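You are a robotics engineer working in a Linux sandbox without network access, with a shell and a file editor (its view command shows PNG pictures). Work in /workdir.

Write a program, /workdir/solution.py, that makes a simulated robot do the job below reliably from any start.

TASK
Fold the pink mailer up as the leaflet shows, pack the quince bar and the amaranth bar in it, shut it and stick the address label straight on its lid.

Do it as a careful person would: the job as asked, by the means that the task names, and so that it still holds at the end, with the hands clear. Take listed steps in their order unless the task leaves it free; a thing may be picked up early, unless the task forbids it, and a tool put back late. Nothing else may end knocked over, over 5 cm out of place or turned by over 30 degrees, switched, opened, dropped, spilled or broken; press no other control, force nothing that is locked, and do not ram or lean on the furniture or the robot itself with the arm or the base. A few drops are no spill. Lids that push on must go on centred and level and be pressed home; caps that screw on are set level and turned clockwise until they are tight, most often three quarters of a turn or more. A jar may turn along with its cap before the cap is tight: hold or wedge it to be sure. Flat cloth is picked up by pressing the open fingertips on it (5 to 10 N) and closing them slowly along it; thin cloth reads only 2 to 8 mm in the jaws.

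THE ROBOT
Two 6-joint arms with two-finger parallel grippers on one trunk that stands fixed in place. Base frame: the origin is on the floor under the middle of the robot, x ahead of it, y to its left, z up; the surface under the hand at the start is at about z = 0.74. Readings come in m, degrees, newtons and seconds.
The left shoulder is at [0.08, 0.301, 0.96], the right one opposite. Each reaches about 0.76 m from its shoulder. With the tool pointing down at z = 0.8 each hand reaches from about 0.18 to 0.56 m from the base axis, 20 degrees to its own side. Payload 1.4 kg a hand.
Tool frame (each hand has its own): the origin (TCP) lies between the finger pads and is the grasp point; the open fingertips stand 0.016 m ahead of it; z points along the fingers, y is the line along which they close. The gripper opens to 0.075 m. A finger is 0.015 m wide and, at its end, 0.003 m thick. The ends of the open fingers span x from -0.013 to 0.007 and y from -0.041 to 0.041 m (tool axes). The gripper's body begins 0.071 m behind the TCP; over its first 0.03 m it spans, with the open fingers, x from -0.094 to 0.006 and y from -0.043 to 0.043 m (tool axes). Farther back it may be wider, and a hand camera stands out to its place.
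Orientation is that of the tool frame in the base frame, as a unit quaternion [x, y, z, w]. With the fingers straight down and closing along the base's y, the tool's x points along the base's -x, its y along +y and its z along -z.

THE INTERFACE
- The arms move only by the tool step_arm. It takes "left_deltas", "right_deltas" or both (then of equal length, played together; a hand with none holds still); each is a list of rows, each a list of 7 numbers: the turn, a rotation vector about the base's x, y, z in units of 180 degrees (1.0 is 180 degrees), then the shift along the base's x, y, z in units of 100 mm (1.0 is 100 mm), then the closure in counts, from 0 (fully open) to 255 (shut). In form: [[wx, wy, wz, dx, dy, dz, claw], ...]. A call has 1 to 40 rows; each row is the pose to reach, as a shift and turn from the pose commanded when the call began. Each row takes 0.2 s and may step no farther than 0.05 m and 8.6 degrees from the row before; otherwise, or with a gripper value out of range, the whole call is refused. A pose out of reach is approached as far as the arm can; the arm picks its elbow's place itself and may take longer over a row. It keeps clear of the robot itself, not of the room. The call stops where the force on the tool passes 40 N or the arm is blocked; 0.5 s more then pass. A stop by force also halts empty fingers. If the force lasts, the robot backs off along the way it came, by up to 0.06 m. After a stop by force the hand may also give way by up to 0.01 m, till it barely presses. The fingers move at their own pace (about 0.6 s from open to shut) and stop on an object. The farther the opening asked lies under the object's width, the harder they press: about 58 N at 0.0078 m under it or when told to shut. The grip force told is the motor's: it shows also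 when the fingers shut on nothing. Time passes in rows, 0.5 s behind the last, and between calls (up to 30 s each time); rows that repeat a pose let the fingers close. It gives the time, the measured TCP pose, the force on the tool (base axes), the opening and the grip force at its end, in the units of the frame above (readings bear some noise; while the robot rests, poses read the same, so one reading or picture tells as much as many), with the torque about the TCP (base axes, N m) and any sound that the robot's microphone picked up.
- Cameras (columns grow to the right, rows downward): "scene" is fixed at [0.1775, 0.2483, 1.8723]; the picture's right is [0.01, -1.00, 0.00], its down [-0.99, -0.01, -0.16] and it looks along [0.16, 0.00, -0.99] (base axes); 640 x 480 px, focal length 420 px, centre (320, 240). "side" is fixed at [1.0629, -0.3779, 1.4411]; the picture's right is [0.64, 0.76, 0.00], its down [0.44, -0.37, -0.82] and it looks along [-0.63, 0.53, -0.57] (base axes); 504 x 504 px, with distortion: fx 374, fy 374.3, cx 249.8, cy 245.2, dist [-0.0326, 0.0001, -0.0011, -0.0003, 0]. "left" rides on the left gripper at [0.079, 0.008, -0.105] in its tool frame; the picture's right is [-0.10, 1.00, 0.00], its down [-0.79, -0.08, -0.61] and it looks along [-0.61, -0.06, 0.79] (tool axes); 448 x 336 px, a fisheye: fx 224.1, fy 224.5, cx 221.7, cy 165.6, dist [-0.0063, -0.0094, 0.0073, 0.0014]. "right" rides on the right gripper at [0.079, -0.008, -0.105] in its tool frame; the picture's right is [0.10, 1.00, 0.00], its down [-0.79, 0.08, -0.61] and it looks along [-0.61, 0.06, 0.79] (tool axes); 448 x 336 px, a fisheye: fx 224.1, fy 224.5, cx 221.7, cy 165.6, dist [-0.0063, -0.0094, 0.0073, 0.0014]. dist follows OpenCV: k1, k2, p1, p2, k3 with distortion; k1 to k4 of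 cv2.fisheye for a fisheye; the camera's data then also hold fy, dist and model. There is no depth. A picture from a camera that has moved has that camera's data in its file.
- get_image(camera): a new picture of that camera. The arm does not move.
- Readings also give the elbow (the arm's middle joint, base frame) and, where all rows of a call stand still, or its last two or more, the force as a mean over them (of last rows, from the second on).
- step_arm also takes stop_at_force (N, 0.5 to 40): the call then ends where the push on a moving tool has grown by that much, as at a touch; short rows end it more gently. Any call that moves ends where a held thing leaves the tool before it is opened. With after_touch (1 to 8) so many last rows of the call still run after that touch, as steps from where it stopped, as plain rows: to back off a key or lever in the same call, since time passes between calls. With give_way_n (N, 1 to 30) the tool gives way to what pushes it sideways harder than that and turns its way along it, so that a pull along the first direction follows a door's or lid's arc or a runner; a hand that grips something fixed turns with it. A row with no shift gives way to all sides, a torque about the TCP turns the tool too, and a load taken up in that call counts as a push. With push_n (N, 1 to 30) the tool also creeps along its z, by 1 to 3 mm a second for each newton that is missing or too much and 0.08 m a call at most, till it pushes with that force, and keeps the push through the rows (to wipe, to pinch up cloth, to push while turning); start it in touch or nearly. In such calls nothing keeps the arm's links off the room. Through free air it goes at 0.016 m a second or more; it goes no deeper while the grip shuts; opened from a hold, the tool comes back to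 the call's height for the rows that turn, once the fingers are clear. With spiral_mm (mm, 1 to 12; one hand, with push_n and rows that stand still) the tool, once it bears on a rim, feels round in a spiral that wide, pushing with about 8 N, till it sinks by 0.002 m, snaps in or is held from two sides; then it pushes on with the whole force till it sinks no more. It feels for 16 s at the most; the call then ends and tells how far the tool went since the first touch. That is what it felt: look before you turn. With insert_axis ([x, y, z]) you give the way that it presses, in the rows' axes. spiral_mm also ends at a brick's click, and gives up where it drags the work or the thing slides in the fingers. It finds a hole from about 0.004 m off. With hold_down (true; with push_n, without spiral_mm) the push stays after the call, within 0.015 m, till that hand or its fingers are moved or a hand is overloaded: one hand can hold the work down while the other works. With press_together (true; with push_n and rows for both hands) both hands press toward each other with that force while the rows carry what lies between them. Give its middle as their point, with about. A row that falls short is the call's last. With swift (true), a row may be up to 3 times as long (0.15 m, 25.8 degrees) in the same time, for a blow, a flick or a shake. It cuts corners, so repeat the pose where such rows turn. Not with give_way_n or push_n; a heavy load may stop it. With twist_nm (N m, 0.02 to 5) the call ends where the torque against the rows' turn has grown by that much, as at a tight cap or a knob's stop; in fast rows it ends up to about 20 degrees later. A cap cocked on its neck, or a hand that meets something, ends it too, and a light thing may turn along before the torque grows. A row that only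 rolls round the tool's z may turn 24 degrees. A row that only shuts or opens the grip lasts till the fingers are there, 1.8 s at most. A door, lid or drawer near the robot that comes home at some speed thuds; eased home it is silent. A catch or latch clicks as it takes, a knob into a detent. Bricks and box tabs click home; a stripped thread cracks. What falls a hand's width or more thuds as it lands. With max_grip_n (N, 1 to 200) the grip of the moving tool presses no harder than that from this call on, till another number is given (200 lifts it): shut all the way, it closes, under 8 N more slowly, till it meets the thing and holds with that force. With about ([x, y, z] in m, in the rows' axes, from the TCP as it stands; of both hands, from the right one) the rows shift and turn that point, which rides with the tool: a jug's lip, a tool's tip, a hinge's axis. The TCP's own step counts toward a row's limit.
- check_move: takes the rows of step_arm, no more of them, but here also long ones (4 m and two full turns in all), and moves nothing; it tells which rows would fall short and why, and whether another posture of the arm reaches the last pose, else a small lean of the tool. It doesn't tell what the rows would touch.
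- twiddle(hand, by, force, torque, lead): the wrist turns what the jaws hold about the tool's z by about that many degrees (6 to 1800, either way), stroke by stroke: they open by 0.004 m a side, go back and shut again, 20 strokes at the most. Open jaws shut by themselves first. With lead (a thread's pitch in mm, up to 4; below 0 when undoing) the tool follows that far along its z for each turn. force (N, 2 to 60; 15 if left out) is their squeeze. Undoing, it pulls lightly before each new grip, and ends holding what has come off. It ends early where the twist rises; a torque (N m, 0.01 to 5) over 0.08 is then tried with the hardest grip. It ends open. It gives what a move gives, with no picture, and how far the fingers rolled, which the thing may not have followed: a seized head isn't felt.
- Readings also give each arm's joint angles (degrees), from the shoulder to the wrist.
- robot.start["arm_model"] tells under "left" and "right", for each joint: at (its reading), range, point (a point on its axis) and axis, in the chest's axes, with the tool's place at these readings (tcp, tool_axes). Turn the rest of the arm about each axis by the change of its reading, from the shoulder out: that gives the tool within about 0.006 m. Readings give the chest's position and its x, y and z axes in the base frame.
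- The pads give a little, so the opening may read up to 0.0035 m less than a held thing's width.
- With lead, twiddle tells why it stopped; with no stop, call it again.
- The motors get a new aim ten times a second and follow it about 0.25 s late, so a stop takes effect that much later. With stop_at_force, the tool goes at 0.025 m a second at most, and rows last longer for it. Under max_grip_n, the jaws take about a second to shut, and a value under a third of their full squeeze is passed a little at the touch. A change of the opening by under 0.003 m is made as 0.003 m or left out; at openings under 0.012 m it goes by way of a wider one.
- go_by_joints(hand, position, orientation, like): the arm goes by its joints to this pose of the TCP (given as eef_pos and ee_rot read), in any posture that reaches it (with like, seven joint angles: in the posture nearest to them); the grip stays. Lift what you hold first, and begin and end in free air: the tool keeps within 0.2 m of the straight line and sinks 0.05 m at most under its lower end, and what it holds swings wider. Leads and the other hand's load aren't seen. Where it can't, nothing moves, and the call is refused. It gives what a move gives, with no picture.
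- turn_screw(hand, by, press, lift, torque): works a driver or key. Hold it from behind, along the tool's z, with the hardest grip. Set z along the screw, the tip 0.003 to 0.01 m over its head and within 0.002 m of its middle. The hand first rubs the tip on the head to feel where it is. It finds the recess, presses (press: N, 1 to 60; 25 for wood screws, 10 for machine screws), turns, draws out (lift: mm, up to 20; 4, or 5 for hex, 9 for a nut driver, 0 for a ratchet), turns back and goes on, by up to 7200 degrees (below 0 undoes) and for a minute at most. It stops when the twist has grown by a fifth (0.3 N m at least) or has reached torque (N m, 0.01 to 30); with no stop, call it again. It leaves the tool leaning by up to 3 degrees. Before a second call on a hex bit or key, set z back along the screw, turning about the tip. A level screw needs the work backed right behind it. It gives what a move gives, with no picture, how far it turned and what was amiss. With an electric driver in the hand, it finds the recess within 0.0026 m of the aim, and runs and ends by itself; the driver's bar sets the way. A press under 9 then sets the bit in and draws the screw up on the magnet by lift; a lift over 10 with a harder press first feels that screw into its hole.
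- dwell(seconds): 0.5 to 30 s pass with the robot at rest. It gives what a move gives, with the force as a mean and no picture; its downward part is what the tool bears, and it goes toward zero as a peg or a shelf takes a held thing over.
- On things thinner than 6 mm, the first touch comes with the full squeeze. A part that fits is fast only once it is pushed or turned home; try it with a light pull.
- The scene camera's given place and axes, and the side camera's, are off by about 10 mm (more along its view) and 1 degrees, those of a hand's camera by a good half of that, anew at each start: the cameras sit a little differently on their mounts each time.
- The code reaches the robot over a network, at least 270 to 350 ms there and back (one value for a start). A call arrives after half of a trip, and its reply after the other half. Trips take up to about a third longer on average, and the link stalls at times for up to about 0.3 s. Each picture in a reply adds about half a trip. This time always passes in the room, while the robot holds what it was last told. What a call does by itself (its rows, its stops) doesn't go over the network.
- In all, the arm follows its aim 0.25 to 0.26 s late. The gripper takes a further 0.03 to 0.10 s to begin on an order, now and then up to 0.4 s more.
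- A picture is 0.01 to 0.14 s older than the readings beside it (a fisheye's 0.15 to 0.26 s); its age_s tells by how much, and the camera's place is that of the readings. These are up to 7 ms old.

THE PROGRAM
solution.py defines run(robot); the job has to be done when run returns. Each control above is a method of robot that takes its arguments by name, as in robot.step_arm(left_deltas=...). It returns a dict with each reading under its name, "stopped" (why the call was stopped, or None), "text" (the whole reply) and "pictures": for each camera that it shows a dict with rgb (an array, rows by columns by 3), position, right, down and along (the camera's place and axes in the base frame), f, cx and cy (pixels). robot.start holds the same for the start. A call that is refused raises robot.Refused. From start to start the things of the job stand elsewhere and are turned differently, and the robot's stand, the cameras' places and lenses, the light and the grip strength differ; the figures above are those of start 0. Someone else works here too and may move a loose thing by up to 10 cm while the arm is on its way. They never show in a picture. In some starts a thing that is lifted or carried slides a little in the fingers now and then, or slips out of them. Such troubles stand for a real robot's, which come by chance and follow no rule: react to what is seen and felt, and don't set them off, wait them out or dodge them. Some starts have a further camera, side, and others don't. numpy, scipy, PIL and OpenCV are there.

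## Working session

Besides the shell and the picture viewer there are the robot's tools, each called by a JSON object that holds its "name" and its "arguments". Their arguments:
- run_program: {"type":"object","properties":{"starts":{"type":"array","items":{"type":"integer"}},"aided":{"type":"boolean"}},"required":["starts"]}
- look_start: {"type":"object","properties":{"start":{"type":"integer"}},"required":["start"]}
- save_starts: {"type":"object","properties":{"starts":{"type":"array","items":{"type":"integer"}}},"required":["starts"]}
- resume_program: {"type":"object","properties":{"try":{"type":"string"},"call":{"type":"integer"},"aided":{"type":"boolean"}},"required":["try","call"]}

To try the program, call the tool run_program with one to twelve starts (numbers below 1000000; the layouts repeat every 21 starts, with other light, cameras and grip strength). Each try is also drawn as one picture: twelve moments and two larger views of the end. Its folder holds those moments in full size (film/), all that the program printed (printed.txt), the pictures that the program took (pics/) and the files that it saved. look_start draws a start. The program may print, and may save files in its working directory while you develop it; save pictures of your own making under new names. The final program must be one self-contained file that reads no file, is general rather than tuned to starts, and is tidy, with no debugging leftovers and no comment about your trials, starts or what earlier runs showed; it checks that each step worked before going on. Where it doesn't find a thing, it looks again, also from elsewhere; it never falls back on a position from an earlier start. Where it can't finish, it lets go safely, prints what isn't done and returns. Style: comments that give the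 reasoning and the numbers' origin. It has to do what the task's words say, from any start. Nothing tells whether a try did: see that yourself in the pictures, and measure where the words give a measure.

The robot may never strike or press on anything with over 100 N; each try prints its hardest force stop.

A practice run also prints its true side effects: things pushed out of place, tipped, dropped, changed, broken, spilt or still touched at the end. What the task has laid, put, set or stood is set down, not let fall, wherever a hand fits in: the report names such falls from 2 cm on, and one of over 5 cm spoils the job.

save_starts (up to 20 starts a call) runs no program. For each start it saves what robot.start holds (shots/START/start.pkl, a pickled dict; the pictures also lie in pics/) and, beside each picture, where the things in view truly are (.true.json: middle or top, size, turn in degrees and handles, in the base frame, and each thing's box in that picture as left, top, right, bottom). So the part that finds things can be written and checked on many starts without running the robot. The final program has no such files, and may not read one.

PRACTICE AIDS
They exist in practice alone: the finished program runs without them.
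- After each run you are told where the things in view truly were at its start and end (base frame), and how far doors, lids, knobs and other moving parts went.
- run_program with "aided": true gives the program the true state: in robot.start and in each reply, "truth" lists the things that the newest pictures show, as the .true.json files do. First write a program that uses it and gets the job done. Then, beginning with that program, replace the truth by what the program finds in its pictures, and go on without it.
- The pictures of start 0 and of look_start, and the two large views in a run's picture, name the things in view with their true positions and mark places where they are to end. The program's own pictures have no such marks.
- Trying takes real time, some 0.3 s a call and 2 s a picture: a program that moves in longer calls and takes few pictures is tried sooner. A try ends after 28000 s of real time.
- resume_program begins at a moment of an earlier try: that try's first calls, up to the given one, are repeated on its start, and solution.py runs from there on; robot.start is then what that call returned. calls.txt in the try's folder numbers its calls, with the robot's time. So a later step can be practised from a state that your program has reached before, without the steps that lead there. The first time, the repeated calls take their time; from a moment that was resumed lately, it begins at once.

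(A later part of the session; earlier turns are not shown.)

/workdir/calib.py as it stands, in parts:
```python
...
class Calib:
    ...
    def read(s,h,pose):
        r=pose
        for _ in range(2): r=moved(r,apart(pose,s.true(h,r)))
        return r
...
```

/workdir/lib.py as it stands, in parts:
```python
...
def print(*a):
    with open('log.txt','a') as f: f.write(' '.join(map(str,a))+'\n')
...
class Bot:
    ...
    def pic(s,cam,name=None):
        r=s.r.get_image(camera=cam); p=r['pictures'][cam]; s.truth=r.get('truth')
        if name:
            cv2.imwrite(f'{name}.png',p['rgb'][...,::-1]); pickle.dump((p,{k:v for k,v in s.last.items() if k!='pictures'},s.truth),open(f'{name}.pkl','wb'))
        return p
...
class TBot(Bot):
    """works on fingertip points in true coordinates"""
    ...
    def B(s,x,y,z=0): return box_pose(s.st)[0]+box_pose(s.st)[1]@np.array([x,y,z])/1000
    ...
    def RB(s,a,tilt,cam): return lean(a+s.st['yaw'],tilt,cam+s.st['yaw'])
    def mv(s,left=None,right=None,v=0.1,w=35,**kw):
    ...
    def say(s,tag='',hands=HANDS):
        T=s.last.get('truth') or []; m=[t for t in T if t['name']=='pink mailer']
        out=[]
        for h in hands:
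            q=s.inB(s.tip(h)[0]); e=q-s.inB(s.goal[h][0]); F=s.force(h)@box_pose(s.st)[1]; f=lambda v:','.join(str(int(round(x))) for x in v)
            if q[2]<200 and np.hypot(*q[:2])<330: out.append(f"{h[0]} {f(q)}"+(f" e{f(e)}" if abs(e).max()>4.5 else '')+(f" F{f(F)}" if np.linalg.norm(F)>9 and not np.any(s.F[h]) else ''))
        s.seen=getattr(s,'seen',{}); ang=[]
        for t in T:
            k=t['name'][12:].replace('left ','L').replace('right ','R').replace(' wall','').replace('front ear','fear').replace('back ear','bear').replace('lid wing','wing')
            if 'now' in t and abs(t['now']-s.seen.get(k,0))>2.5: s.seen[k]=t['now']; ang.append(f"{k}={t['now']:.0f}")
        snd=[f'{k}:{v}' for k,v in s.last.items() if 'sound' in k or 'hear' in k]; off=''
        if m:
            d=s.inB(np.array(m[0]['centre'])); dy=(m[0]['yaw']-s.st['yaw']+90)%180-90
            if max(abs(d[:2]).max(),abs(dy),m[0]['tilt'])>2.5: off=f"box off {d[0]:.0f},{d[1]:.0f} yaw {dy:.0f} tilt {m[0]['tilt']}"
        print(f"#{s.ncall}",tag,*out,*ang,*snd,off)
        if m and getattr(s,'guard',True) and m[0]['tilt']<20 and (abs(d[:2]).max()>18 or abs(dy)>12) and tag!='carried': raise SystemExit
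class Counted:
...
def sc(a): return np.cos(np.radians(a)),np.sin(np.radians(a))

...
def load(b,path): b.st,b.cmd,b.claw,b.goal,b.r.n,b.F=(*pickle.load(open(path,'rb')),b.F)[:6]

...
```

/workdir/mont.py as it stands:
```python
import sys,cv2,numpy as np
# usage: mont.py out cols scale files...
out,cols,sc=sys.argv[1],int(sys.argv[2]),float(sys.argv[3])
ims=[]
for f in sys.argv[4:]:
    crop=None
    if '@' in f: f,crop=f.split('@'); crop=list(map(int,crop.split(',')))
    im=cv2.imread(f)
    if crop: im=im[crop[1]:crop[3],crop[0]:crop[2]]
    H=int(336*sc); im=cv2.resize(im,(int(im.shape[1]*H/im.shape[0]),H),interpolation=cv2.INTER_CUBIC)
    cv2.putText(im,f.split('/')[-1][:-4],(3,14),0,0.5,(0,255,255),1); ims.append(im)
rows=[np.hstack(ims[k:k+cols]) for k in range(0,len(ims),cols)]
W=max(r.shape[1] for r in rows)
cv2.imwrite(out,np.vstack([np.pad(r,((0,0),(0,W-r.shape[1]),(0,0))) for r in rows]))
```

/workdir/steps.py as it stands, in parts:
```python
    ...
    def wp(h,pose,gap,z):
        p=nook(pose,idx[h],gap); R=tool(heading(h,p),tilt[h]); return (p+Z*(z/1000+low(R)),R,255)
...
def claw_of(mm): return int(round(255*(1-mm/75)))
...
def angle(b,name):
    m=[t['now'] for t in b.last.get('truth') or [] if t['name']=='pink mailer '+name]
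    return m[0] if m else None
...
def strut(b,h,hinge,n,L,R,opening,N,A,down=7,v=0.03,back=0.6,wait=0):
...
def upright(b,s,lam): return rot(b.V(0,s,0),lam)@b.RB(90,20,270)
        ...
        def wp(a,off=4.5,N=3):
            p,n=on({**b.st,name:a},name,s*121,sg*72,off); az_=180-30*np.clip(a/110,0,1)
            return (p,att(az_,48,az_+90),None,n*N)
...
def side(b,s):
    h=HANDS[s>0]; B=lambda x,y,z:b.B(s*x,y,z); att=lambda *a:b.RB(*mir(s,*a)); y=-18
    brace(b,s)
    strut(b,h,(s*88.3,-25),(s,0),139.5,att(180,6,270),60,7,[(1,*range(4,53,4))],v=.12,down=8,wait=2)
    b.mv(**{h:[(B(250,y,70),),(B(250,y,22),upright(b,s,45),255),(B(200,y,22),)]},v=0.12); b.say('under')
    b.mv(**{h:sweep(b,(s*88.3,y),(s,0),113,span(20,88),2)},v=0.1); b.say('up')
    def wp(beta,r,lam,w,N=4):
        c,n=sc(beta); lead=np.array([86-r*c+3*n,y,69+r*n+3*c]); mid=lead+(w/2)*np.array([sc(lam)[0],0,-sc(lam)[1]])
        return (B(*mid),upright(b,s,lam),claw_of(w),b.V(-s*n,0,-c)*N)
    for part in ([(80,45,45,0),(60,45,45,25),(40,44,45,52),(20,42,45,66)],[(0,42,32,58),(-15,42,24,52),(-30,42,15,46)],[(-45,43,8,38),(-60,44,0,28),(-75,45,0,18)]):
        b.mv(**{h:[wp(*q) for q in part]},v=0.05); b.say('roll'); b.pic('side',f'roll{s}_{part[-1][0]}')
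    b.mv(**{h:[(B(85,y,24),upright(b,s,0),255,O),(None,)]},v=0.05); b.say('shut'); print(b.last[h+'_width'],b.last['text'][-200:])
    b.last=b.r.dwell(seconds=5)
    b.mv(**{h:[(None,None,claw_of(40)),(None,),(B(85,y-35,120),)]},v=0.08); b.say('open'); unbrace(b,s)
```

{"name": "resume_program", "arguments": {"try": "013_start2", "call": 23, "aided": true}}

```text
start 2: the program ran to its end; ended at 343 s after 90 calls; force stops 0; side effects: none; picture: runs/029_start2/film.png
truly, at the start (base frame, m): pink mailer middle [0.375, -0.019, 0.741], turned -68.0 degrees; quince bar middle [0.354, 0.323, 0.75], turned 17.0 degrees; pink mailer inside top [0.378, -0.018, 0.743], turned -68.0 degrees; amaranth bar middle [0.543, 0.259, 0.749], turned -116.0 degrees; address label middle [0.458, -0.297, 0.815], turned -123.0 degrees; pink mailer front wall middle [0.296, -0.051, 0.741], turned to 0.0 degrees (shut 90.0, open 0.0); pink mailer right front ear middle [0.337, -0.15, 0.741], turned to -0.0 degrees (shut 90.0, open 0.0); pink mailer left inner wall middle [0.301, 0.163, 0.741], turned to -0.0 degrees (shut 90.0, open 0.0); pink mailer left wall top middle [0.315, 0.129, 0.741], turned to -0.0 degrees (shut 90.0, open 0.0); pink mailer right outer wall middle [0.421, -0.133, 0.741], turned to -0.0 degrees (shut 90.0, open 0.0); pink mailer left outer wall middle [0.329, 0.094, 0.741], turned to -0.0 degrees (shut 90.0, open 0.0); pink mailer right wall top middle [0.435, -0.167, 0.741], turned to -0.0 degrees (shut 90.0, open 0.0); pink mailer left back ear middle [0.412, 0.112, 0.741], turned to 0.0 degrees (shut 90.0, open 0.0); pink mailer left front ear middle [0.256, 0.049, 0.741], turned to -0.0 degrees (shut 90.0, open 0.0);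 pink mailer right inner wall middle [0.448, -0.201, 0.741], turned to -0.0 degrees (shut 90.0, open 0.0); pink mailer right back ear middle [0.493, -0.088, 0.741], turned to 0.0 degrees (shut 90.0, open 0.0)
truly, at the end (base frame, m): pink mailer middle [0.391, 0.066, 0.741], turned -90.0 degrees; quince bar middle [0.356, 0.467, 0.75], turned 0.0 degrees; pink mailer inside top [0.395, 0.066, 0.743], turned -90.0 degrees; amaranth bar middle [0.49, 0.466, 0.749], turned -180.0 degrees; address label middle [0.458, -0.297, 0.815], turned -123.0 degrees; pink mailer left inner wall middle [0.391, 0.262, 0.742], turned to -0.0 degrees (shut 90.0, open 0.0); label feeder middle [0.494, -0.321, 0.777], turned -123.0 degrees; pink mailer left wall top middle [0.391, 0.226, 0.742], turned to -0.0 degrees (shut 90.0, open 0.0); pink mailer left front ear middle [0.348, 0.154, 0.78], turned to 83.2 degrees (shut 90.0, open 0.0); pink mailer left outer wall middle [0.391, 0.189, 0.742], turned to 0.1 degrees (shut 90.0, open 0.0); pink mailer left lid wing middle [0.499, 0.168, 0.844], turned to 0.0 degrees (shut 90.0, open 0.0); pink mailer left back ear middle [0.439, 0.157, 0.781], turned to 74.3 degrees (shut 90.0, open 0.0)
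truly, parts that move: pink mailer front wall turns from 90 (shut) to 0 (open) degrees: 0 at the start, 0 to 132 on the way, 67.3 at the end; pink mailer right front ear turns from 90 (shut) to 0 (open) degrees: -0 at the start, -0 to 134.5 on the way, 78.3 at the end; pink mailer left inner wall turns from 90 (shut) to 0 (open) degrees: -0 at the start, -0 to -0 on the way, -0 at the end; pink mailer left wall top turns from 90 (shut) to 0 (open) degrees: -0 at the start, -0 to 0.1 on the way, -0 at the end; pink mailer right outer wall turns from 90 (shut) to 0 (open) degrees: -0 at the start, -0 to 93.8 on the way, 48.5 at the end; pink mailer left outer wall turns from 90 (shut) to 0 (open) degrees: -0 at the start, -0 to 2.6 on the way, 0.1 at the end; pink mailer right wall top turns from 90 (shut) to 0 (open) degrees: -0 at the start, -0.2 to 79.6 on the way, 43.1 at the end; pink mailer left back ear turns from 90 (shut) to 0 (open) degrees: 0 at the start, 0 to 127.9 on the way, 74.3 at the end
```

```bash
cd /workdir && R=$(ls -d runs/* | tail -1); cut -c1-200 $R/log.txt; python mont.py tmp/m.png 4 0.9 $R/E2.png@200,110,480,350 $R/roll1_20.png@150,120,390,360 $R/roll1_-75.png@150,120,390,360 $R/S1.png@200,110,480,350
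```

```text
#27 hold l 22,74,0 box off 3,0 yaw -0 tilt 0
#30 edge l 22,71,0 r 28,-86,3 box off 3,-1 yaw -0 tilt 0
#31 arc l 22,71,0 r 28,-27,131 e-2,-6,-4 back=46 front=9 Router=4 box off 3,14 yaw -0 tilt 46
#32 wait r 28,-27,132 e-2,-6,-4 box off 3,14 yaw -0 tilt 46
#33 off l 22,73,0 r 30,-59,137 back=14 front=0 Louter=3 box off 3,0 yaw -0 tilt 14
#34 prop l 22,73,0 r 31,-91,20 back=19 box off 3,1 yaw -0 tilt 19
#37 base l 42,8,0 r 32,-94,17 e2,-6,-1 front=35 Router=1 
#38 front l 41,8,0 r 31,-88,39 front=50 
#40 held l 41,8,0 r -43,-38,2 e-3,-6,-3 front=22 
#42 look x=397 y=28 yaw=-6 front=23 back=17 220 0.2 T ([0.399, 0.028], -6.0, 0)
#43 spiral l 0,76,50 r -43,-37,2 e-4,-6,-3 back=66 
#44 back l -1,16,41 r -43,-37,2 e-4,-6,-3 back=131 
#45 over 137 l -1,16,41 r -43,-37,2 e-4,-6,-3 
#46 off l 8,159,77 r -43,-37,2 e-4,-6,-3 back=74 
#49 held l -27,23,1 r 40,-153,18 
#50 front l -27,23,1 r 34,-24,40 front=126 
#52 over 136 l -27,23,1 r 33,-20,37 front=132 
#57 look x=396 y=28 yaw=-6 front=78 back=75 lid=-1 166 0.21 T ([0.399, 0.028], -6.0, 0)
#60 pinch l -36,-52,42 front=89 back=71 box off 3,1 yaw -0 tilt 0
0.0023
#61 carried l -69,69,42 box off -10,38 yaw -84 tilt 1
#65 look x=388 y=68 yaw=-90 front=77 back=71 lid=1 215 0.24 T ([0.39, 0.068], -90.0, 0)
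saved A at call 65
#67 held l -36,-7,2 e0,-5,-1 r 174,-92,105 e4,0,5 front=78 Louter=0 
#69 fearR l -36,-8,1 e0,-6,-2 r 66,-33,30 e1,-6,2 Rfear=134 front=68 box off 1,3 yaw -0 tilt 0
#71 off r 148,-42,64 Rfear=78 box off 1,3 yaw -0 tilt 0
#73 bearR l -36,-7,1 e0,-5,-2 r 65,35,37 e1,5,6 Rbear=124 back=62 box off 1,3 yaw -0 tilt 0
#75 off r 149,24,64 Rbear=72 box off 1,3 yaw -0 tilt 0
#78 held l -169,-93,99 r 42,-4,3 e6,-2,0 box off 1,3 yaw -0 tilt 0
#80 fearL l -61,-34,27 e4,-7,-2 r 42,-4,3 e6,-2,0 Lfear=142 box off 1,3 yaw -0 tilt 0
#82 off l -147,-41,60 Lfear=83 box off 1,3 yaw -0 tilt 0
#84 bearL l -62,32,34 r 42,-5,3 e6,-3,0 Lbear=128 box off 1,3 yaw -0 tilt 0
#86 off l -147,22,61 Lbear=74 box off 1,3 yaw -0 tilt 0
#90 look x=388 y=67 yaw=-90 front=68 back=61 lid=2 fearL=76 bearL=74 fearR=76 bearR=72 213 0.18 T ([0.391, 0.067], -90.0, 0)
saved E at call 90
#92 held l -36,-7,2 e0,-5,-1 box off 0,3 yaw -0 tilt 0
#95 edge l -34,-6,2 r 197,-25,3 box off 1,3 yaw -0 tilt 0
#96 arc l -34,-6,2 r 140,-23,113 Rinner=11 Rwall top=12 Router=42 box off 1,3 yaw -0 tilt 0
#97 wait r 140,-23,113 e-5,2,0 box off 1,3 yaw -0 tilt 0
#98 off l -36,-6,2 r 181,-26,116 Rinner=0 Rwall top=-0 Router=16 box off 1,3 yaw -0 tilt 0
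#99 under l -36,-6,2 r 202,-19,24 Router=22 box off 1,3 yaw -0 tilt 0
#100 up l -36,-6,2 r 95,-19,119 e-2,-1,5 Rinner=5 Rwall top=6 Rfear=87 Router=84 Rbear=86 box off 1,3 yaw -0 tilt 0
#101 roll l -36,-6,2 r 72,-20,65 Rwall top=53 Rfear=100 Rinner=13 Router=94 Rbear=97 box off 1,3 yaw -0 tilt 0
#103 roll l -36,-6,2 r 78,-22,44 e8,-4,-1 Rfear=90 Rwall top=77 Router=90 Rinner=58 Rbear=89 box off 1,3 yaw -0 tilt 0
#105 roll l -36,-6,2 r 84,-21,29 Rinner=90 box off 1,3 yaw -0 tilt 0
#107 shut l -36,-6,2 r 85,-20,29 e0,-2,5 Rinner=113 Rwall top=67 box off 1,3 yaw -0 tilt 0
0.0083  [0.1882, -0.1791, 1.173]
right joints allow a turn about the tool's z of: [70.0, -20.0]
chest position: [-0.0005, -0.0001, 0.96]
chest axes: [[1.0, 0.0, 0.0004], [0.0, 1.0, 0.0], [-0.0004, 0.0, 1.0]]
#109 open l -36,-6,2 r 86,-53,121 Rinner=67 Rfear=78 Rwall top=43 Router=48 Rbear=72 box off 1,3 yaw -0 tilt 0
#113 look x=389 y=66 yaw=-90 front=67 back=61 lid=2 152 0.24 T ([0.391, 0.066], -90.0, 0)
saved S1 at call 113
```

View /workdir/tmp/m.png

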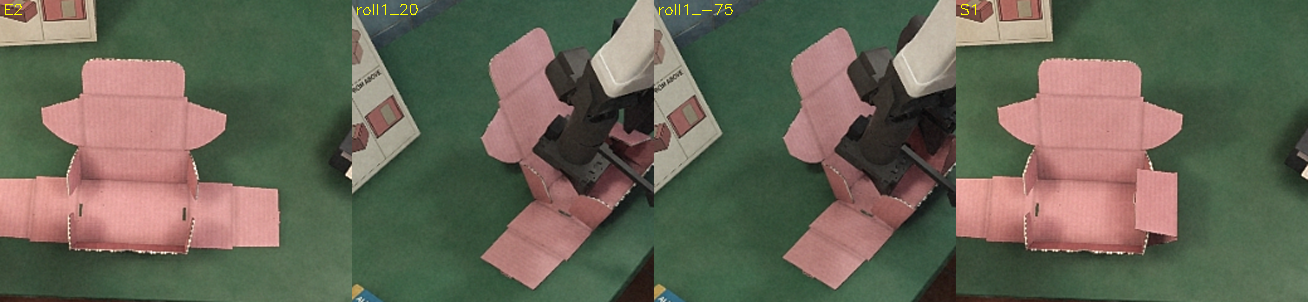

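```bash
cd /workdir && python - <<'E'
s=open('/workdir/lib.py').read()
s=s.replace("        print(f\"#{s.ncall}\",tag,*out,*ang,*snd,off)","        print(f\"#{s.ncall}\",tag,*out,*ang,*snd,off); pickle.dump((s.st,s.cmd,s.claw,s.goal,s.ncall,s.F),open(f'{s.ncall}.state','wb'))")
s=s.replace("if max(abs(d[:2]).max(),abs(dy),m[0]['tilt'])>2.5","if max(abs(d[:2]).max()-1.5,abs(dy),m[0]['tilt'])>2.5")
open('/workdir/lib.py','w').write(s)
s=open('/workdir/steps.py').read()
a=s.index("    for part in ([(80,45,45,0)")
s=s[:a]+'''    for part in ([(80,45,45,0),(60,45,45,25),(40,44,45,52),(20,42,45,66)],[(0,42,32,58),(-15,42,24,52),(-30,42,15,46)],[(-45,40,8,36),(-60,36,0,24)]):
        b.mv(**{h:[wp(*q) for q in part]},v=0.05); b.say('roll')
def tri(b,tag):
    print('  ',tag,[angle(b,'right '+k) for k in ('outer wall','wall top','inner wall')],angle(b,'front wall'),angle(b,'back wall'),b.last['right_width'],b.last['right_gripper_force'])
'''
open('/workdir/steps.py','w').write(s)
E
cat > solution.py <<'E'
import sys; sys.path.insert(0,'/workdir')
from steps import *
POSE=('x','y','yaw','front','back','lid')
def run(robot):
    b=TBot(Counted(robot),'/workdir/cal_2.pkl'); B=b.B
    load(b,'/workdir/runs/029_start2/E.state')
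    side(b,1); tri(b,'rolled'); R=upright(b,1,0); y=-18
    for G in (6,12,25,200):
        b.mv(right=[(B(84,y,42),R,claw_of(18),O)],v=0.04); tri(b,'18')
        b.mv(right=[(B(85,y,40),R,255),(None,),(None,)],v=0.02,max_grip_n=G); tri(b,f'shut {G}'); b.say('')
        b.mv(right=[(B(85,y,30),R,255,-Z*G*.3 if G<100 else -Z*15)],v=0.02); tri(b,'down'); b.say('')
        b.mv(right=[(B(85,y,16),)],v=0.02); tri(b,'down'); b.say('')
        b.mv(right=[(None,None,claw_of(20),O),(None,)],v=0.02); tri(b,'open')
E
python dry.py | tail -30 | grep -v '\[None'
```

```text
- held | edge | arc | wait | off | under | up | roll | roll | roll
  near {'right': (1, 'fearR', 2, 3)}
  near {'right': (1, 'fearR', 2, 3)}
  near {'right': (1, 'fearR', 2, 3)}
  near {'right': (1, 'fearR', 2, 3)}
 time 68
```

{"name": "resume_program", "arguments": {"try": "029_start2", "call": 90, "aided": true}}

```text
start 2: the program ran to its end; ended at 354 s after 33 calls; force stops 0; side effects: dulces box is still touched; picture: runs/030_start2/film.png
truly, at the start (base frame, m): pink mailer middle [0.375, -0.019, 0.741], turned -68.0 degrees; quince bar middle [0.354, 0.323, 0.75], turned 17.0 degrees; pink mailer inside top [0.378, -0.018, 0.743], turned -68.0 degrees; amaranth bar middle [0.543, 0.259, 0.749], turned -116.0 degrees; address label middle [0.458, -0.297, 0.815], turned -123.0 degrees; pink mailer front wall middle [0.296, -0.051, 0.741], turned to 0.0 degrees (shut 90.0, open 0.0); pink mailer right front ear middle [0.337, -0.15, 0.741], turned to -0.0 degrees (shut 90.0, open 0.0); pink mailer left inner wall middle [0.301, 0.163, 0.741], turned to -0.0 degrees (shut 90.0, open 0.0); pink mailer left wall top middle [0.315, 0.129, 0.741], turned to -0.0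 degrees (shut 90.0, open 0.0); pink mailer right outer wall middle [0.421, -0.133, 0.741], turned to -0.0 degrees (shut 90.0, open 0.0); pink mailer left outer wall middle [0.329, 0.094, 0.741], turned to -0.0 degrees (shut 90.0, open 0.0); pink mailer right wall top middle [0.435, -0.167, 0.741], turned to -0.0 degrees (shut 90.0, open 0.0); pink mailer left back ear middle [0.412, 0.112, 0.741], turned to 0.0 degrees (shut 90.0, open 0.0); pink mailer left front ear middle [0.256, 0.049, 0.741], turned to -0.0 degrees (shut 90.0, open 0.0); pink mailer right inner wall middle [0.448, -0.201, 0.741], turned to -0.0 degrees (shut 90.0, open 0.0); pink mailer right back ear middle [0.493, -0.088, 0.741], turned to 0.0 degrees (shut 90.0, open 0.0)
truly, at the end (base frame, m): pink mailer middle [0.392, 0.066, 0.741], turned -90.0 degrees; quince bar middle [0.356, 0.467, 0.75], turned 0.0 degrees; pink mailer inside top [0.396, 0.066, 0.743], turned -90.0 degrees; amaranth bar middle [0.49, 0.466, 0.749], turned -180.0 degrees; address label middle [0.458, -0.297, 0.815], turned -123.0 degrees; pink mailer right front ear middle [0.355, -0.024, 0.778], turned to 78.3 degrees (shut 90.0, open 0.0); pink mailer right outer wall middle [0.392, -0.057, 0.743], turned to 2.6 degrees (shut 90.0, open 0.0); pink mailer left front ear middle [0.355, 0.153, 0.778], turned to 83.2 degrees (shut 90.0, open 0.0); pink mailer front wall middle [0.333, 0.066, 0.774], turned to 78.0 degrees (shut 90.0, open 0.0); pink mailer right back ear middle [0.44, -0.026, 0.78], turned to 72.3 degrees (shut 90.0, open 0.0); pink mailer left back ear middle [0.439, 0.157, 0.781], turned to 74.3 degrees (shut 90.0, open 0.0); pink mailer right wall top middle [0.392, -0.094, 0.745], turned to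 -1.0 degrees (shut 90.0, open 0.0); pink mailer back wall middle [0.459, 0.066, 0.771], turned to 61.3 degrees (shut 90.0, open 0.0); pink mailer left outer wall middle [0.391, 0.188, 0.742], turned to 0.1 degrees (shut 90.0, open 0.0); pink mailer right inner wall middle [0.392, -0.131, 0.745], turned to -0.7 degrees (shut 90.0, open 0.0); pink mailer left wall top middle [0.391, 0.225, 0.742], turned to -0.0 degrees (shut 90.0, open 0.0)
truly, parts that move: pink mailer front wall turns from 90 (shut) to 0 (open) degrees: 0 at the start, 0 to 132 on the way, 78 at the end; pink mailer right front ear turns from 90 (shut) to 0 (open) degrees: -0 at the start, -0 to 134.5 on the way, 78.3 at the end; pink mailer left inner wall turns from 90 (shut) to 0 (open) degrees: -0 at the start, -0 to -0 on the way, -0 at the end; pink mailer left wall top turns from 90 (shut) to 0 (open) degrees: -0 at the start, -0 to 0.1 on the way, -0 at the end; pink mailer right outer wall turns from 90 (shut) to 0 (open) degrees: -0 at the start, -0 to 4.4 on the way, 2.6 at the end; pink mailer left outer wall turns from 90 (shut) to 0 (open) degrees: -0 at the start, -0 to 2.6 on the way, 0.1 at the end; pink mailer right wall top turns from 90 (shut) to 0 (open) degrees: -0 at the start, -1.1 to 0.2 on the way, -1 at the end; pink mailer left back ear turns from 90 (shut) to 0 (open) degrees: 0 at the start, 0 to 127.9 on the way, 74.3 at the end
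```

```bash
cd /workdir && R=$(ls -d runs/* | tail -1); cut -c1-200 $R/log.txt | tail -n +8
```

```text
#101 roll l -36,-7,2 e0,-5,-1 r 77,-24,58 e6,-6,-5 
#102 roll l -36,-7,2 e0,-5,-1 r 86,-26,39 e15,-8,-5 
#103 roll l -36,-7,2 e0,-5,-1 r 97,-25,37 e19,-7,-2 
   rolled [2.5, -1.0, -0.7] 67.6 61.3 0.0238 0.2
   18 [2.5, -1.0, -0.7] 67.6 61.3 0.0176 0.1
   shut 6 [2.5, -1.0, -0.7] 67.6 61.3 0.0023 20.4
#105  l -36,-7,2 e0,-5,-1 r 86,-19,42 Rfear=88 
   down [2.5, -1.0, -0.7] 75.5 61.3 0.0023 21.2
#106  l -35,-7,2 e1,-5,-1 r 84,-15,36 e-1,3,6 front=76 
   down [2.5, -1.0, -0.7] 91.3 61.3 0.0023 20.8
#107  l -35,-7,2 e1,-5,-1 r 83,-5,24 e-2,13,8 front=91 
   open [2.5, -1.0, -0.7] 78.0 61.3 0.02 0.0
   18 [2.5, -1.0, -0.7] 77.7 61.3 0.0191 0.1
   shut 12 [2.5, -1.0, -0.7] 77.0 61.3 0.0022 57.1
#110  l -35,-7,2 e1,-5,-1 r 86,-18,42 front=77 
   down [2.5, -1.0, -0.7] 87.8 61.3 0.0027 10.3
#111  l -35,-7,2 e1,-5,-1 r 84,-11,34 e-1,7,4 front=88 
   down [2.5, -1.0, -0.7] 92.7 61.3 0.0029 11.3
#112  l -35,-6,1 r 84,-8,23 e-1,10,7 front=93 
   open [2.5, -1.0, -0.7] 78.0 61.3 0.0196 0.1
   18 [2.5, -1.0, -0.7] 78.0 61.3 0.0196 0.1
   shut 25 [2.5, -1.0, -0.7] 77.3 61.3 0.0023 21.0
#115  l -35,-7,2 e1,-5,-1 r 86,-18,41 front=77 
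   down [2.5, -1.0, -0.7] 86.4 61.3 0.0025 21.5
#116  l -35,-7,2 e1,-5,-1 r 85,-14,33 front=86 
   down [2.5, -1.0, -0.7] 92.8 61.3 0.0025 21.4
#117  l -35,-6,1 r 86,-10,26 e1,8,10 front=93 
   open [2.6, -1.0, -0.7] 78.0 61.3 0.02 0.1
   18 [2.6, -1.0, -0.7] 77.6 61.3 0.0169 0.7
   shut 200 [2.6, -1.0, -0.7] 76.9 61.3 0.002 58.6
#120  l -35,-7,2 e1,-5,-1 r 85,-19,42 front=77 Router=3 
   down [2.6, -1.0, -0.7] 87.2 61.3 0.002 58.7
#121  l -35,-6,2 r 88,-15,31 front=87 
   down [2.6, -1.0, -0.7] 92.7 61.3 0.002 59.1
#122  l -35,-6,1 r 89,-13,21 e4,5,5 front=93 
   open [2.6, -1.0, -0.7] 78.0 61.3 0.0194 0.1
```

```bash
cd /workdir && R=$(ls -d runs/* | tail -1); cut -c1-200 $R/log.txt | head -8
```

```text
#92 held l -36,-7,1 e0,-5,-2 Lfear=83 front=68 Lbear=74 back=61 Rfear=78 Rbear=72 
#95 edge l -34,-7,2 e2,-5,-1 r 198,-25,3 
#96 arc l -34,-7,2 e2,-5,-1 r 135,-20,113 e-10,5,-1 
#97 wait r 134,-20,113 e-10,5,0 
#98 off l -36,-7,2 e0,-5,-1 r 181,-26,116 
#99 under l -36,-7,1 e0,-5,-2 r 202,-19,24 
#100 up l -36,-7,2 e0,-5,-1 r 94,-19,120 e-3,-1,6 
#101 roll l -36,-7,2 e0,-5,-1 r 77,-24,58 e6,-6,-5 
```

```bash
cd /workdir && python - <<'E'
s=open('/workdir/steps.py').read()
s=s.replace("""    strut(b,h,(s*88.3,-25),(s,0),139.5,att(180,6,270),60,7,[(1,*range(4,53,4))],v=.12,down=8,wait=2)
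""","""    for N in (10,12,12):
        strut(b,h,(s*88.3,-25),(s,0),139.5,att(180,6,270),60,N,[(1,*range(4,53,4))],v=.12,down=8)
        a=angle(b,('right' if s>0 else 'left')+' outer wall')
        if a is None or a>9: break
    else: raise SystemExit
""")
open('/workdir/steps.py','w').write(s)
E
```

```text
(no output)
```

{"name": "resume_program", "arguments": {"try": "029_start2", "call": 90, "aided": true}}

```text
start 2: the program ran to its end; ended at 364 s after 37 calls; force stops 1, the hardest at 45 N; side effects: dulces box is still touched; dulces box right inner is still touched; picture: runs/031_start2/film.png
truly, at the start (base frame, m): pink mailer middle [0.375, -0.019, 0.741], turned -68.0 degrees; quince bar middle [0.354, 0.323, 0.75], turned 17.0 degrees; pink mailer inside top [0.378, -0.018, 0.743], turned -68.0 degrees; amaranth bar middle [0.543, 0.259, 0.749], turned -116.0 degrees; address label middle [0.458, -0.297, 0.815], turned -123.0 degrees; pink mailer front wall middle [0.296, -0.051, 0.741], turned to 0.0 degrees (shut 90.0, open 0.0); pink mailer right front ear middle [0.337, -0.15, 0.741], turned to -0.0 degrees (shut 90.0, open 0.0); pink mailer left inner wall middle [0.301, 0.163, 0.741], turned to -0.0 degrees (shut 90.0, open 0.0); pink mailer left wall top middle [0.315, 0.129, 0.741], turned to -0.0 degrees (shut 90.0, open 0.0); pink mailer right outer wall middle [0.421, -0.133, 0.741], turned to -0.0 degrees (shut 90.0, open 0.0); pink mailer left outer wall middle [0.329, 0.094, 0.741], turned to -0.0 degrees (shut 90.0, open 0.0); pink mailer right wall top middle [0.435, -0.167, 0.741], turned to -0.0 degrees (shut 90.0, open 0.0); pink mailer left back ear middle [0.412, 0.112, 0.741], turned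 to 0.0 degrees (shut 90.0, open 0.0); pink mailer left front ear middle [0.256, 0.049, 0.741], turned to -0.0 degrees (shut 90.0, open 0.0); pink mailer right inner wall middle [0.448, -0.201, 0.741], turned to -0.0 degrees (shut 90.0, open 0.0); pink mailer right back ear middle [0.493, -0.088, 0.741], turned to 0.0 degrees (shut 90.0, open 0.0)
truly, at the end (base frame, m): pink mailer middle [0.392, 0.065, 0.741], turned -90.0 degrees; quince bar middle [0.356, 0.467, 0.75], turned 0.0 degrees; pink mailer inside top [0.396, 0.065, 0.743], turned -90.0 degrees; amaranth bar middle [0.49, 0.466, 0.749], turned -180.0 degrees; address label middle [0.458, -0.297, 0.815], turned -123.0 degrees; pink mailer right front ear middle [0.35, -0.02, 0.78], turned to 89.1 degrees (shut 90.0, open 0.0); pink mailer right inner wall middle [0.393, -0.012, 0.78], turned to 104.6 degrees (shut 90.0, open 0.0); pink mailer right outer wall middle [0.393, -0.024, 0.776], turned to 89.3 degrees (shut 90.0, open 0.0); pink mailer right wall top middle [0.393, -0.021, 0.811], turned to 66.8 degrees (shut 90.0, open 0.0); pink mailer left front ear middle [0.348, 0.152, 0.78], turned to 83.1 degrees (shut 90.0, open 0.0); pink mailer front wall middle [0.328, 0.065, 0.772], turned to 67.0 degrees (shut 90.0, open 0.0); pink mailer left back ear middle [0.44, 0.156, 0.781], turned to 74.3 degrees (shut 90.0, open 0.0); pink mailer back wall middle [0.46, 0.066, 0.771], turned to 61.3 degrees (shut 90.0, open 0.0); pink mailer left outer wall middle [0.391, 0.188, 0.742], turned to 0.1 degrees (shut 90.0, open 0.0); pink mailer left wall top middle [0.391, 0.225, 0.742], turned to -0.0 degrees (shut 90.0, open 0.0); pink mailer right lid wing middle [0.501, -0.036, 0.844], turned to 0.1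 degrees (shut 90.0, open 0.0)
truly, parts that move: pink mailer front wall turns from 90 (shut) to 0 (open) degrees: 0 at the start, 0 to 67.9 on the way, 67 at the end; pink mailer right front ear turns from 90 (shut) to 0 (open) degrees: -0 at the start, -0 to 90 on the way, 89.1 at the end; pink mailer left inner wall turns from 90 (shut) to 0 (open) degrees: -0 at the start, -0 to -0 on the way, -0 at the end; pink mailer left wall top turns from 90 (shut) to 0 (open) degrees: -0 at the start, -0 to -0 on the way, -0 at the end; pink mailer right outer wall turns from 90 (shut) to 0 (open) degrees: -0 at the start, -0 to 90.3 on the way, 89.3 at the end; pink mailer left outer wall turns from 90 (shut) to 0 (open) degrees: -0 at the start, -0 to 0.1 on the way, 0.1 at the end; pink mailer right wall top turns from 90 (shut) to 0 (open) degrees: -0 at the start, -0 to 79.7 on the way, 66.8 at the end; pink mailer left back ear turns from 90 (shut) to 0 (open) degrees: 0 at the start, 0 to 74.4 on the way, 74.3 at the end
```

```bash
cd /workdir && R=$(ls -d runs/* | tail -1); cut -c1-200 $R/log.txt | sed 's/ l -3[0-9,-]*\( e[0-9,-]*\)\?//' | grep -v '^#[0-9]*  r [0-9,-]* $'
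```

```text
#92 held Lfear=83 front=68 Lbear=74 back=61 Rfear=78 Rbear=72 
#95 edge r 195,-26,4 
#96 arc r 134,-21,111 e-10,4,-2 Rinner=13 Rwall top=28 Router=34 
#97 off r 181,-27,116 Rinner=0 Rwall top=10 Router=9 
#100 edge r 193,-26,4 e-5,-1,1 Router=-0 
#101 arc r 128,-18,111 e-16,7,-3 Rinner=10 Rwall top=25 Router=41 
#102 off r 181,-26,116 Rinner=1 Rwall top=11 Router=13 
#103 under r 203,-19,24 Router=16 
#104 up r 98,-18,119 Rinner=6 Rwall top=19 Rfear=84 Router=77 Rbear=82 
#105 roll r 72,-22,64 Rwall top=62 Rfear=89 Rinner=14 Router=89 Rbear=89 
#106 roll r 79,-22,43 e8,-4,-2 Rwall top=76 Rinner=57 
#107 roll r 86,-21,38 e9,-3,-1 Rwall top=80 Rinner=86 
   rolled [88.9, 79.7, 85.9] 67.8 61.2 0.0245 0.8
   18 [89.0, 76.5, 92.3] 67.7 61.2 0.0158 1.9
   shut 6 [90.0, 68.8, 111.2] 67.5 61.2 0.0088 19.7
#109  r 86,-20,42 Rwall top=69 Rinner=111 
   down [90.0, 69.6, 110.5] 67.5 61.2 0.0088 20.0
#110  r 87,-20,39 e2,-2,9 
   down [90.0, 72.4, 107.8] 67.5 61.2 0.0094 22.7
#111  r 87,-18,28 e2,0,12 Rinner=108 Rwall top=72 
   open [89.6, 69.7, 109.1] 67.4 61.2 0.0202 0.1
   18 [89.0, 63.2, 102.6] 67.4 61.2 0.0173 1.0
   shut 12 [89.8, 68.5, 111.5] 67.4 61.2 0.0085 51.6
#114  r 86,-18,43 Rwall top=68 Rinner=112 
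   down [89.9, 70.9, 109.2] 67.4 61.2 0.0092 13.5
#115  r 87,-18,37 e2,0,7 
   down [90.0, 73.1, 107.1] 67.2 61.3 0.0092 13.4
#116  r 87,-16,24 e2,2,8 Rinner=107 Rwall top=73 
   open [89.5, 68.1, 106.3] 67.2 61.3 0.0202 0.1
   18 [89.1, 62.4, 103.5] 67.2 61.3 0.0175 1.9
   shut 25 [90.0, 69.7, 110.4] 67.1 61.3 0.0088 21.6
#119  r 85,-18,42 Rwall top=70 Rinner=110 
   down [90.1, 72.2, 107.9] 67.1 61.3 0.009 22.6
#120  r 87,-19,37 e2,-1,7 
   down [90.0, 74.8, 105.4] 67.1 61.3 0.0092 24.6
#121  r 90,-20,25 e5,-2,9 Rinner=105 Rwall top=75 
   open [89.3, 67.5, 104.2] 67.0 61.3 0.0202 0.5
   18 [89.0, 62.6, 103.1] 67.0 61.3 0.0175 1.4
   shut 200 [90.0, 67.5, 112.5] 67.0 61.3 0.0083 58.6
#124  r 86,-18,43 Rwall top=68 Rinner=112 
   down [90.2, 67.3, 112.7] 67.0 61.3 0.0083 59.1
#125  r 91,-22,33 e6,-4,3 
  stopped: stopped in row 3 (right hand): the force on the tool passed its limit at 45 N (the reading
   down [90.3, 67.4, 112.6] 67.0 61.3 0.0083 58.7
#126  r 87,-18,40 F1,-1,17 
   open [89.3, 66.8, 104.6] 67.0 61.3 0.0202 0.4
```

```bash
cd /workdir && cat > solution.py <<'E'
import sys; sys.path.insert(0,'/workdir')
from steps import *
POSE=('x','y','yaw','front','back','lid')
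def run(robot):
    b=TBot(Counted(robot),'/workdir/cal_2.pkl'); B=b.B
    load(b,'/workdir/runs/031_start2/107.state'); b.st['y']-=0.002
    R=upright(b,1,0); y=-18
    b.mv(right=[(B(84,y,38),R,claw_of(18),O)],v=0.04); tri(b,'18')
    RL=b.RB(0,8,180)
    b.mv(left=[(None,None,None,O),(B(-45,-25,100),),(B(-93,3,95),RL,0),(B(-93,3,76),)],v=0.1); b.pic('left','e0'); b.pic('side','s0')
    b.mv(left=[(B(-93,3,68),None,None,-Z*9)],v=0.02); b.say('press'); tri(b,'press')
    for w,z in ((55,67),(40,65),(28,62),(20,59)):
        b.mv(left=[(B(-92,2,z),None,claw_of(w),-Z*10)],v=0.02); b.say(f'w{w}'); tri(b,'')
    b.pic('side','s1')
    b.mv(right=[(B(85,y,34),R,255),(None,),(None,)],v=0.02,max_grip_n=20); tri(b,'shut'); b.say('')
    b.mv(right=[(B(85,y,22),R,255,-Z*6)],v=0.02); tri(b,'down'); b.say('')
    b.mv(right=[(None,None,claw_of(40),O),(None,)],v=0.02); tri(b,'open'); b.say('')
E
python dry.py | tail -30 | grep -v '\[None'
```

```text
  near {'right': (-1, 'fearR', 0, 4)}
 time 18
```

{"name": "resume_program", "arguments": {"try": "031_start2", "call": 107, "aided": true}}

```text
start 2: the program ran to its end; ended at 351 s after 13 calls; force stops 0; side effects: dulces box left back ear is still touched; dulces box right inner is still touched; picture: runs/032_start2/film.png
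truly, at the start (base frame, m): pink mailer middle [0.375, -0.019, 0.741], turned -68.0 degrees; quince bar middle [0.354, 0.323, 0.75], turned 17.0 degrees; pink mailer inside top [0.378, -0.018, 0.743], turned -68.0 degrees; amaranth bar middle [0.543, 0.259, 0.749], turned -116.0 degrees; address label middle [0.458, -0.297, 0.815], turned -123.0 degrees; pink mailer front wall middle [0.296, -0.051, 0.741], turned to 0.0 degrees (shut 90.0, open 0.0); pink mailer right front ear middle [0.337, -0.15, 0.741], turned to -0.0 degrees (shut 90.0, open 0.0); pink mailer left inner wall middle [0.301, 0.163, 0.741], turned to -0.0 degrees (shut 90.0, open 0.0); pink mailer left wall top middle [0.315, 0.129, 0.741], turned to -0.0 degrees (shut 90.0, open 0.0); pink mailer right outer wall middle [0.421, -0.133, 0.741], turned to -0.0 degrees (shut 90.0, open 0.0); pink mailer left outer wall middle [0.329, 0.094, 0.741], turned to -0.0 degrees (shut 90.0, open 0.0); pink mailer right wall top middle [0.435, -0.167, 0.741], turned to -0.0 degrees (shut 90.0, open 0.0); pink mailer left back ear middle [0.412, 0.112, 0.741], turned to 0.0 degrees (shut 90.0, open 0.0); pink mailer left front ear middle [0.256, 0.049, 0.741], turned to -0.0 degrees (shut 90.0, open 0.0); pink mailer right inner wall middle [0.448, -0.201, 0.741], turned to -0.0 degrees (shut 90.0, open 0.0); pink mailer right back ear middle [0.493, -0.088, 0.741], turned to 0.0 degrees (shut 90.0, open 0.0)
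truly, at the end (base frame, m): pink mailer middle [0.389, 0.063, 0.742], turned -87.0 degrees; quince bar middle [0.356, 0.467, 0.75], turned 0.0 degrees; pink mailer inside top [0.393, 0.063, 0.744], turned -87.0 degrees; amaranth bar middle [0.49, 0.466, 0.749], turned -180.0 degrees; address label middle [0.458, -0.297, 0.815], turned -123.0 degrees; pink mailer right front ear middle [0.35, -0.024, 0.782], turned to 89.0 degrees (shut 90.0, open 0.0); pink mailer right outer wall middle [0.393, -0.026, 0.777], turned to 89.1 degrees (shut 90.0, open 0.0); pink mailer right inner wall middle [0.392, -0.009, 0.783], turned to 98.7 degrees (shut 90.0, open 0.0); pink mailer right wall top middle [0.393, -0.023, 0.813], turned to 62.1 degrees (shut 90.0, open 0.0); pink mailer left back ear middle [0.427, 0.16, 0.779], turned to 63.2 degrees (shut 90.0, open 0.0); pink mailer right back ear middle [0.433, -0.02, 0.781], turned to 89.1 degrees (shut 90.0, open 0.0); pink mailer left front ear middle [0.342, 0.149, 0.78], turned to 83.1 degrees (shut 90.0, open 0.0); pink mailer left lid wing middle [0.472, 0.17, 0.853], turned to 0.0 degrees (shut 90.0, open 0.0); pink mailer left outer wall middle [0.384, 0.185, 0.742], turned to 0.7 degrees (shut 90.0, open 0.0); pink mailer front wall middle [0.325, 0.06, 0.773], turned to 67.7 degrees (shut 90.0, open 0.0); pink mailer left wall top middle [0.382, 0.223, 0.742], turned to -0.0 degrees (shut 90.0, open 0.0)
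truly, parts that move: pink mailer front wall turns from 90 (shut) to 0 (open) degrees: 0 at the start, 0 to 67.9 on the way, 67.7 at the end; pink mailer right front ear turns from 90 (shut) to 0 (open) degrees: -0 at the start, -0 to 89.6 on the way, 89 at the end; pink mailer left inner wall turns from 90 (shut) to 0 (open) degrees: -0 at the start, -0 to -0 on the way, -0 at the end; pink mailer left wall top turns from 90 (shut) to 0 (open) degrees: -0 at the start, -0 to -0 on the way, -0 at the end; pink mailer right outer wall turns from 90 (shut) to 0 (open) degrees: -0 at the start, -0 to 89.8 on the way, 89.1 at the end; pink mailer left outer wall turns from 90 (shut) to 0 (open) degrees: -0 at the start, -0 to 0.7 on the way, 0.7 at the end; pink mailer right wall top turns from 90 (shut) to 0 (open) degrees: -0 at the start, -0 to 79.7 on the way, 62.1 at the end; pink mailer left back ear turns from 90 (shut) to 0 (open) degrees: 0 at the start, 0 to 74.4 on the way, 63.2 at the end
```

```bash
cd /workdir && R=$(ls -d runs/* | tail -1); cut -c1-200 $R/log.txt;  python mont.py tmp/m.png 3 0.9 $R/e0.png $R/s0.png@150,120,390,360 $R/s1.png@150,120,390,360
```

```text
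   18 [89.0, 77.7, 92.2] 67.7 61.2 0.0158 1.5
#112 press l -96,-2,65 e-3,-5,-3 r 83,-19,39 Rfear=89 Rinner=90 Rwall top=76 Router=89 Lfear=83 Lbear=69 Rbear=89 front=68 box off 1,5 yaw -0 tilt 0
   press [88.9, 76.3, 90.4] 67.7 None 0.0178 1.7
#113 w55 l -95,0,64 r 83,-19,39 
    [88.9, 76.1, 90.7] 67.7 None 0.0176 1.5
#114 w40 l -95,3,63 r 84,-19,39 
    [89.0, 75.8, 91.2] 67.7 None 0.0176 1.9
#115 w28 l -95,6,62 r 84,-19,39 
    [89.0, 74.8, 92.2] 67.7 None 0.0178 1.5
#116 w20 l -97,9,61 e-5,7,2 r 84,-19,39 box off 2,1 yaw 3 tilt 0
    [89.0, 74.3, 92.8] 67.7 None 0.0178 1.4
   shut [89.8, 69.4, 109.4] 67.7 None 0.0097 18.9
#118  l -97,9,61 e-5,7,2 r 87,-20,38 Rinner=109 Rwall top=69 box off 2,1 yaw 3 tilt 0
   down [89.8, 69.1, 111.0] 67.7 None 0.0086 37.0
#119  l -97,9,60 e-5,7,1 r 90,-22,31 e5,-4,9 Lbear=66 box off 2,1 yaw 3 tilt 0
   open [89.1, 62.1, 98.7] 67.7 None 0.0398 0.6
#120  l -99,7,59 e-7,5,0 r 85,-19,23 Rinner=99 Rwall top=62 Lbear=63 box off 2,1 yaw 3 tilt 0
```

View /workdir/tmp/m.png

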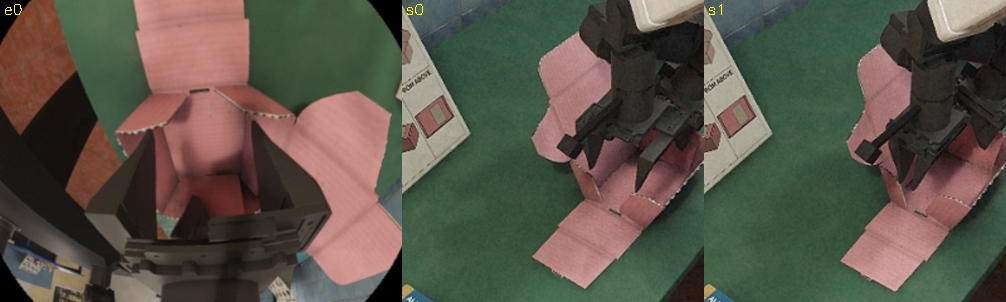

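```bash
cd /workdir && cat > solution.py <<'E'
import sys; sys.path.insert(0,'/workdir')
from steps import *
POSE=('x','y','yaw','front','back','lid')
def run(robot):
    b=TBot(Counted(robot),'/workdir/cal_2.pkl'); B=b.B; s=1
    load(b,'/workdir/runs/031_start2/105.state'); b.st['y']-=0.002; y=-15
    def wp(beta,r,lam,w,N=4):
        c,n=sc(beta); lead=np.array([84-r*c+2*n,y,70+r*n+2*c]); mid=lead+(w/2)*np.array([sc(lam)[0],0,-sc(lam)[1]])
        return (B(*mid),upright(b,s,lam),claw_of(w),b.V(-s*n,0,-c)*N)
    b.mv(right=[wp(5,34,48,60,5),wp(-5,22,52,46,8),wp(-10,12,55,33,12)],v=0.04); b.say('top'); tri(b,'top')
    RL=upright(b,-1,35)
    b.mv(left=[(None,None,None,O),(B(-30,-5,60),),(B(0,8,95),RL),(B(28,12,88),)],v=0.1); b.say('over'); tri(b,'over')
    def ip(beta,r=52,N=4): c,n=sc(beta); return (B(82-r*c+4.5*n,12,69+r*n+4.5*c),None,None,b.V(-n,0,-c)*N)
    for A in ((0,-15,-30,-45),(-60,-75),(-85,-92)):
        b.mv(left=[ip(a) for a in A],v=0.05); b.say('in'); tri(b,A[-1])
    b.mv(left=[ip(-92,N=8)],v=0.05); b.say('in'); tri(b,'8N')
    for N in (18,24): b.mv(right=[wp(-10,12,55,33,N)[:3]+(-Z*N,)],v=0.04); b.say('top'); tri(b,N)
    b.mv(left=[ip(-92,N=0),ip(-60,N=0)],v=0.05); b.say('off'); tri(b,'off')
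E
python dry.py | tail -30 | grep -v '\[None'
```

```text
- top
  hands 26 mm at row 1/2 | in
  hands 22 mm at row 1/2 | in
  hands 26 mm at row 0/3 | top
 time 18
```

{"name": "resume_program", "arguments": {"try": "031_start2", "call": 105, "aided": true}}

```text
start 2: the program ran to its end; ended at 339 s after 5 calls; force stops 0; side effects: dulces box right side is still touched; dulces box right roll is still touched; dulces box right inner is still touched; picture: runs/033_start2/film.png
truly, at the start (base frame, m): pink mailer middle [0.375, -0.019, 0.741], turned -68.0 degrees; quince bar middle [0.354, 0.323, 0.75], turned 17.0 degrees; pink mailer inside top [0.378, -0.018, 0.743], turned -68.0 degrees; amaranth bar middle [0.543, 0.259, 0.749], turned -116.0 degrees; address label middle [0.458, -0.297, 0.815], turned -123.0 degrees; pink mailer front wall middle [0.296, -0.051, 0.741], turned to 0.0 degrees (shut 90.0, open 0.0); pink mailer right front ear middle [0.337, -0.15, 0.741], turned to -0.0 degrees (shut 90.0, open 0.0); pink mailer left inner wall middle [0.301, 0.163, 0.741], turned to -0.0 degrees (shut 90.0, open 0.0); pink mailer left wall top middle [0.315, 0.129, 0.741], turned to -0.0 degrees (shut 90.0, open 0.0); pink mailer right outer wall middle [0.421, -0.133, 0.741], turned to -0.0 degrees (shut 90.0, open 0.0); pink mailer left outer wall middle [0.329, 0.094, 0.741], turned to -0.0 degrees (shut 90.0, open 0.0); pink mailer right wall top middle [0.435, -0.167, 0.741], turned to -0.0 degrees (shut 90.0, open 0.0); pink mailer left back ear middle [0.412, 0.112, 0.741], turned to 0.0 degrees (shut 90.0, open 0.0); pink mailer left front ear middle [0.256, 0.049, 0.741], turned to -0.0 degrees (shut 90.0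, open 0.0); pink mailer right inner wall middle [0.448, -0.201, 0.741], turned to -0.0 degrees (shut 90.0, open 0.0); pink mailer right back ear middle [0.493, -0.088, 0.741], turned to 0.0 degrees (shut 90.0, open 0.0)
truly, at the end (base frame, m): pink mailer middle [0.413, 0.053, 0.757], turned -103.0 degrees; quince bar middle [0.356, 0.467, 0.75], turned 0.0 degrees; pink mailer inside top [0.417, 0.052, 0.759], turned -103.0 degrees; amaranth bar middle [0.49, 0.466, 0.749], turned -180.0 degrees; address label middle [0.458, -0.297, 0.815], turned -123.0 degrees; pink mailer right inner wall middle [0.394, -0.028, 0.78], turned to 97.6 degrees (shut 90.0, open 0.0); pink mailer right front ear middle [0.35, -0.026, 0.78], turned to 89.1 degrees (shut 90.0, open 0.0); pink mailer right outer wall middle [0.392, -0.038, 0.775], turned to 89.2 degrees (shut 90.0, open 0.0); pink mailer right wall top middle [0.391, -0.042, 0.81], turned to 74.5 degrees (shut 90.0, open 0.0); pink mailer right back ear middle [0.438, -0.047, 0.781], turned to 89.0 degrees (shut 90.0, open 0.0); pink mailer back wall middle [0.478, 0.032, 0.787], turned to 61.5 degrees (shut 90.0, open 0.0); pink mailer front wall middle [0.349, 0.062, 0.788], turned to 67.5 degrees (shut 90.0, open 0.0); pink mailer right lid wing middle [0.49, -0.088, 0.84], turned to 0.1 degrees (shut 90.0, open 0.0); pink mailer lid middle [0.514, 0.01, 0.859], turned to -0.1 degrees (shut 90.0, open 0.0); pink mailer left back ear middle [0.479, 0.122, 0.812], turned to 74.3 degrees (shut 90.0, open 0.0); pink mailer left front ear middle [0.389, 0.14, 0.811], turned to 83.1 degrees (shut 90.0, open 0.0)
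truly, parts that move: pink mailer front wall turns from 90 (shut) to 0 (open) degrees: 0 at the start, 0 to 67.9 on the way, 67.5 at the end; pink mailer right front ear turns from 90 (shut) to 0 (open) degrees: -0 at the start, -0 to 89.1 on the way, 89.1 at the end; pink mailer left inner wall turns from 90 (shut) to 0 (open) degrees: -0 at the start, -0 to -0 on the way, -0 at the end; pink mailer left wall top turns from 90 (shut) to 0 (open) degrees: -0 at the start, -0 to -0 on the way, 0 at the end; pink mailer right outer wall turns from 90 (shut) to 0 (open) degrees: -0 at the start, -0 to 89.2 on the way, 89.2 at the end; pink mailer left outer wall turns from 90 (shut) to 0 (open) degrees: -0 at the start, -0 to 0.1 on the way, -0 at the end; pink mailer right wall top turns from 90 (shut) to 0 (open) degrees: -0 at the start, -0 to 74.5 on the way, 74.5 at the end; pink mailer left back ear turns from 90 (shut) to 0 (open) degrees: 0 at the start, 0 to 74.4 on the way, 74.3 at the end
```

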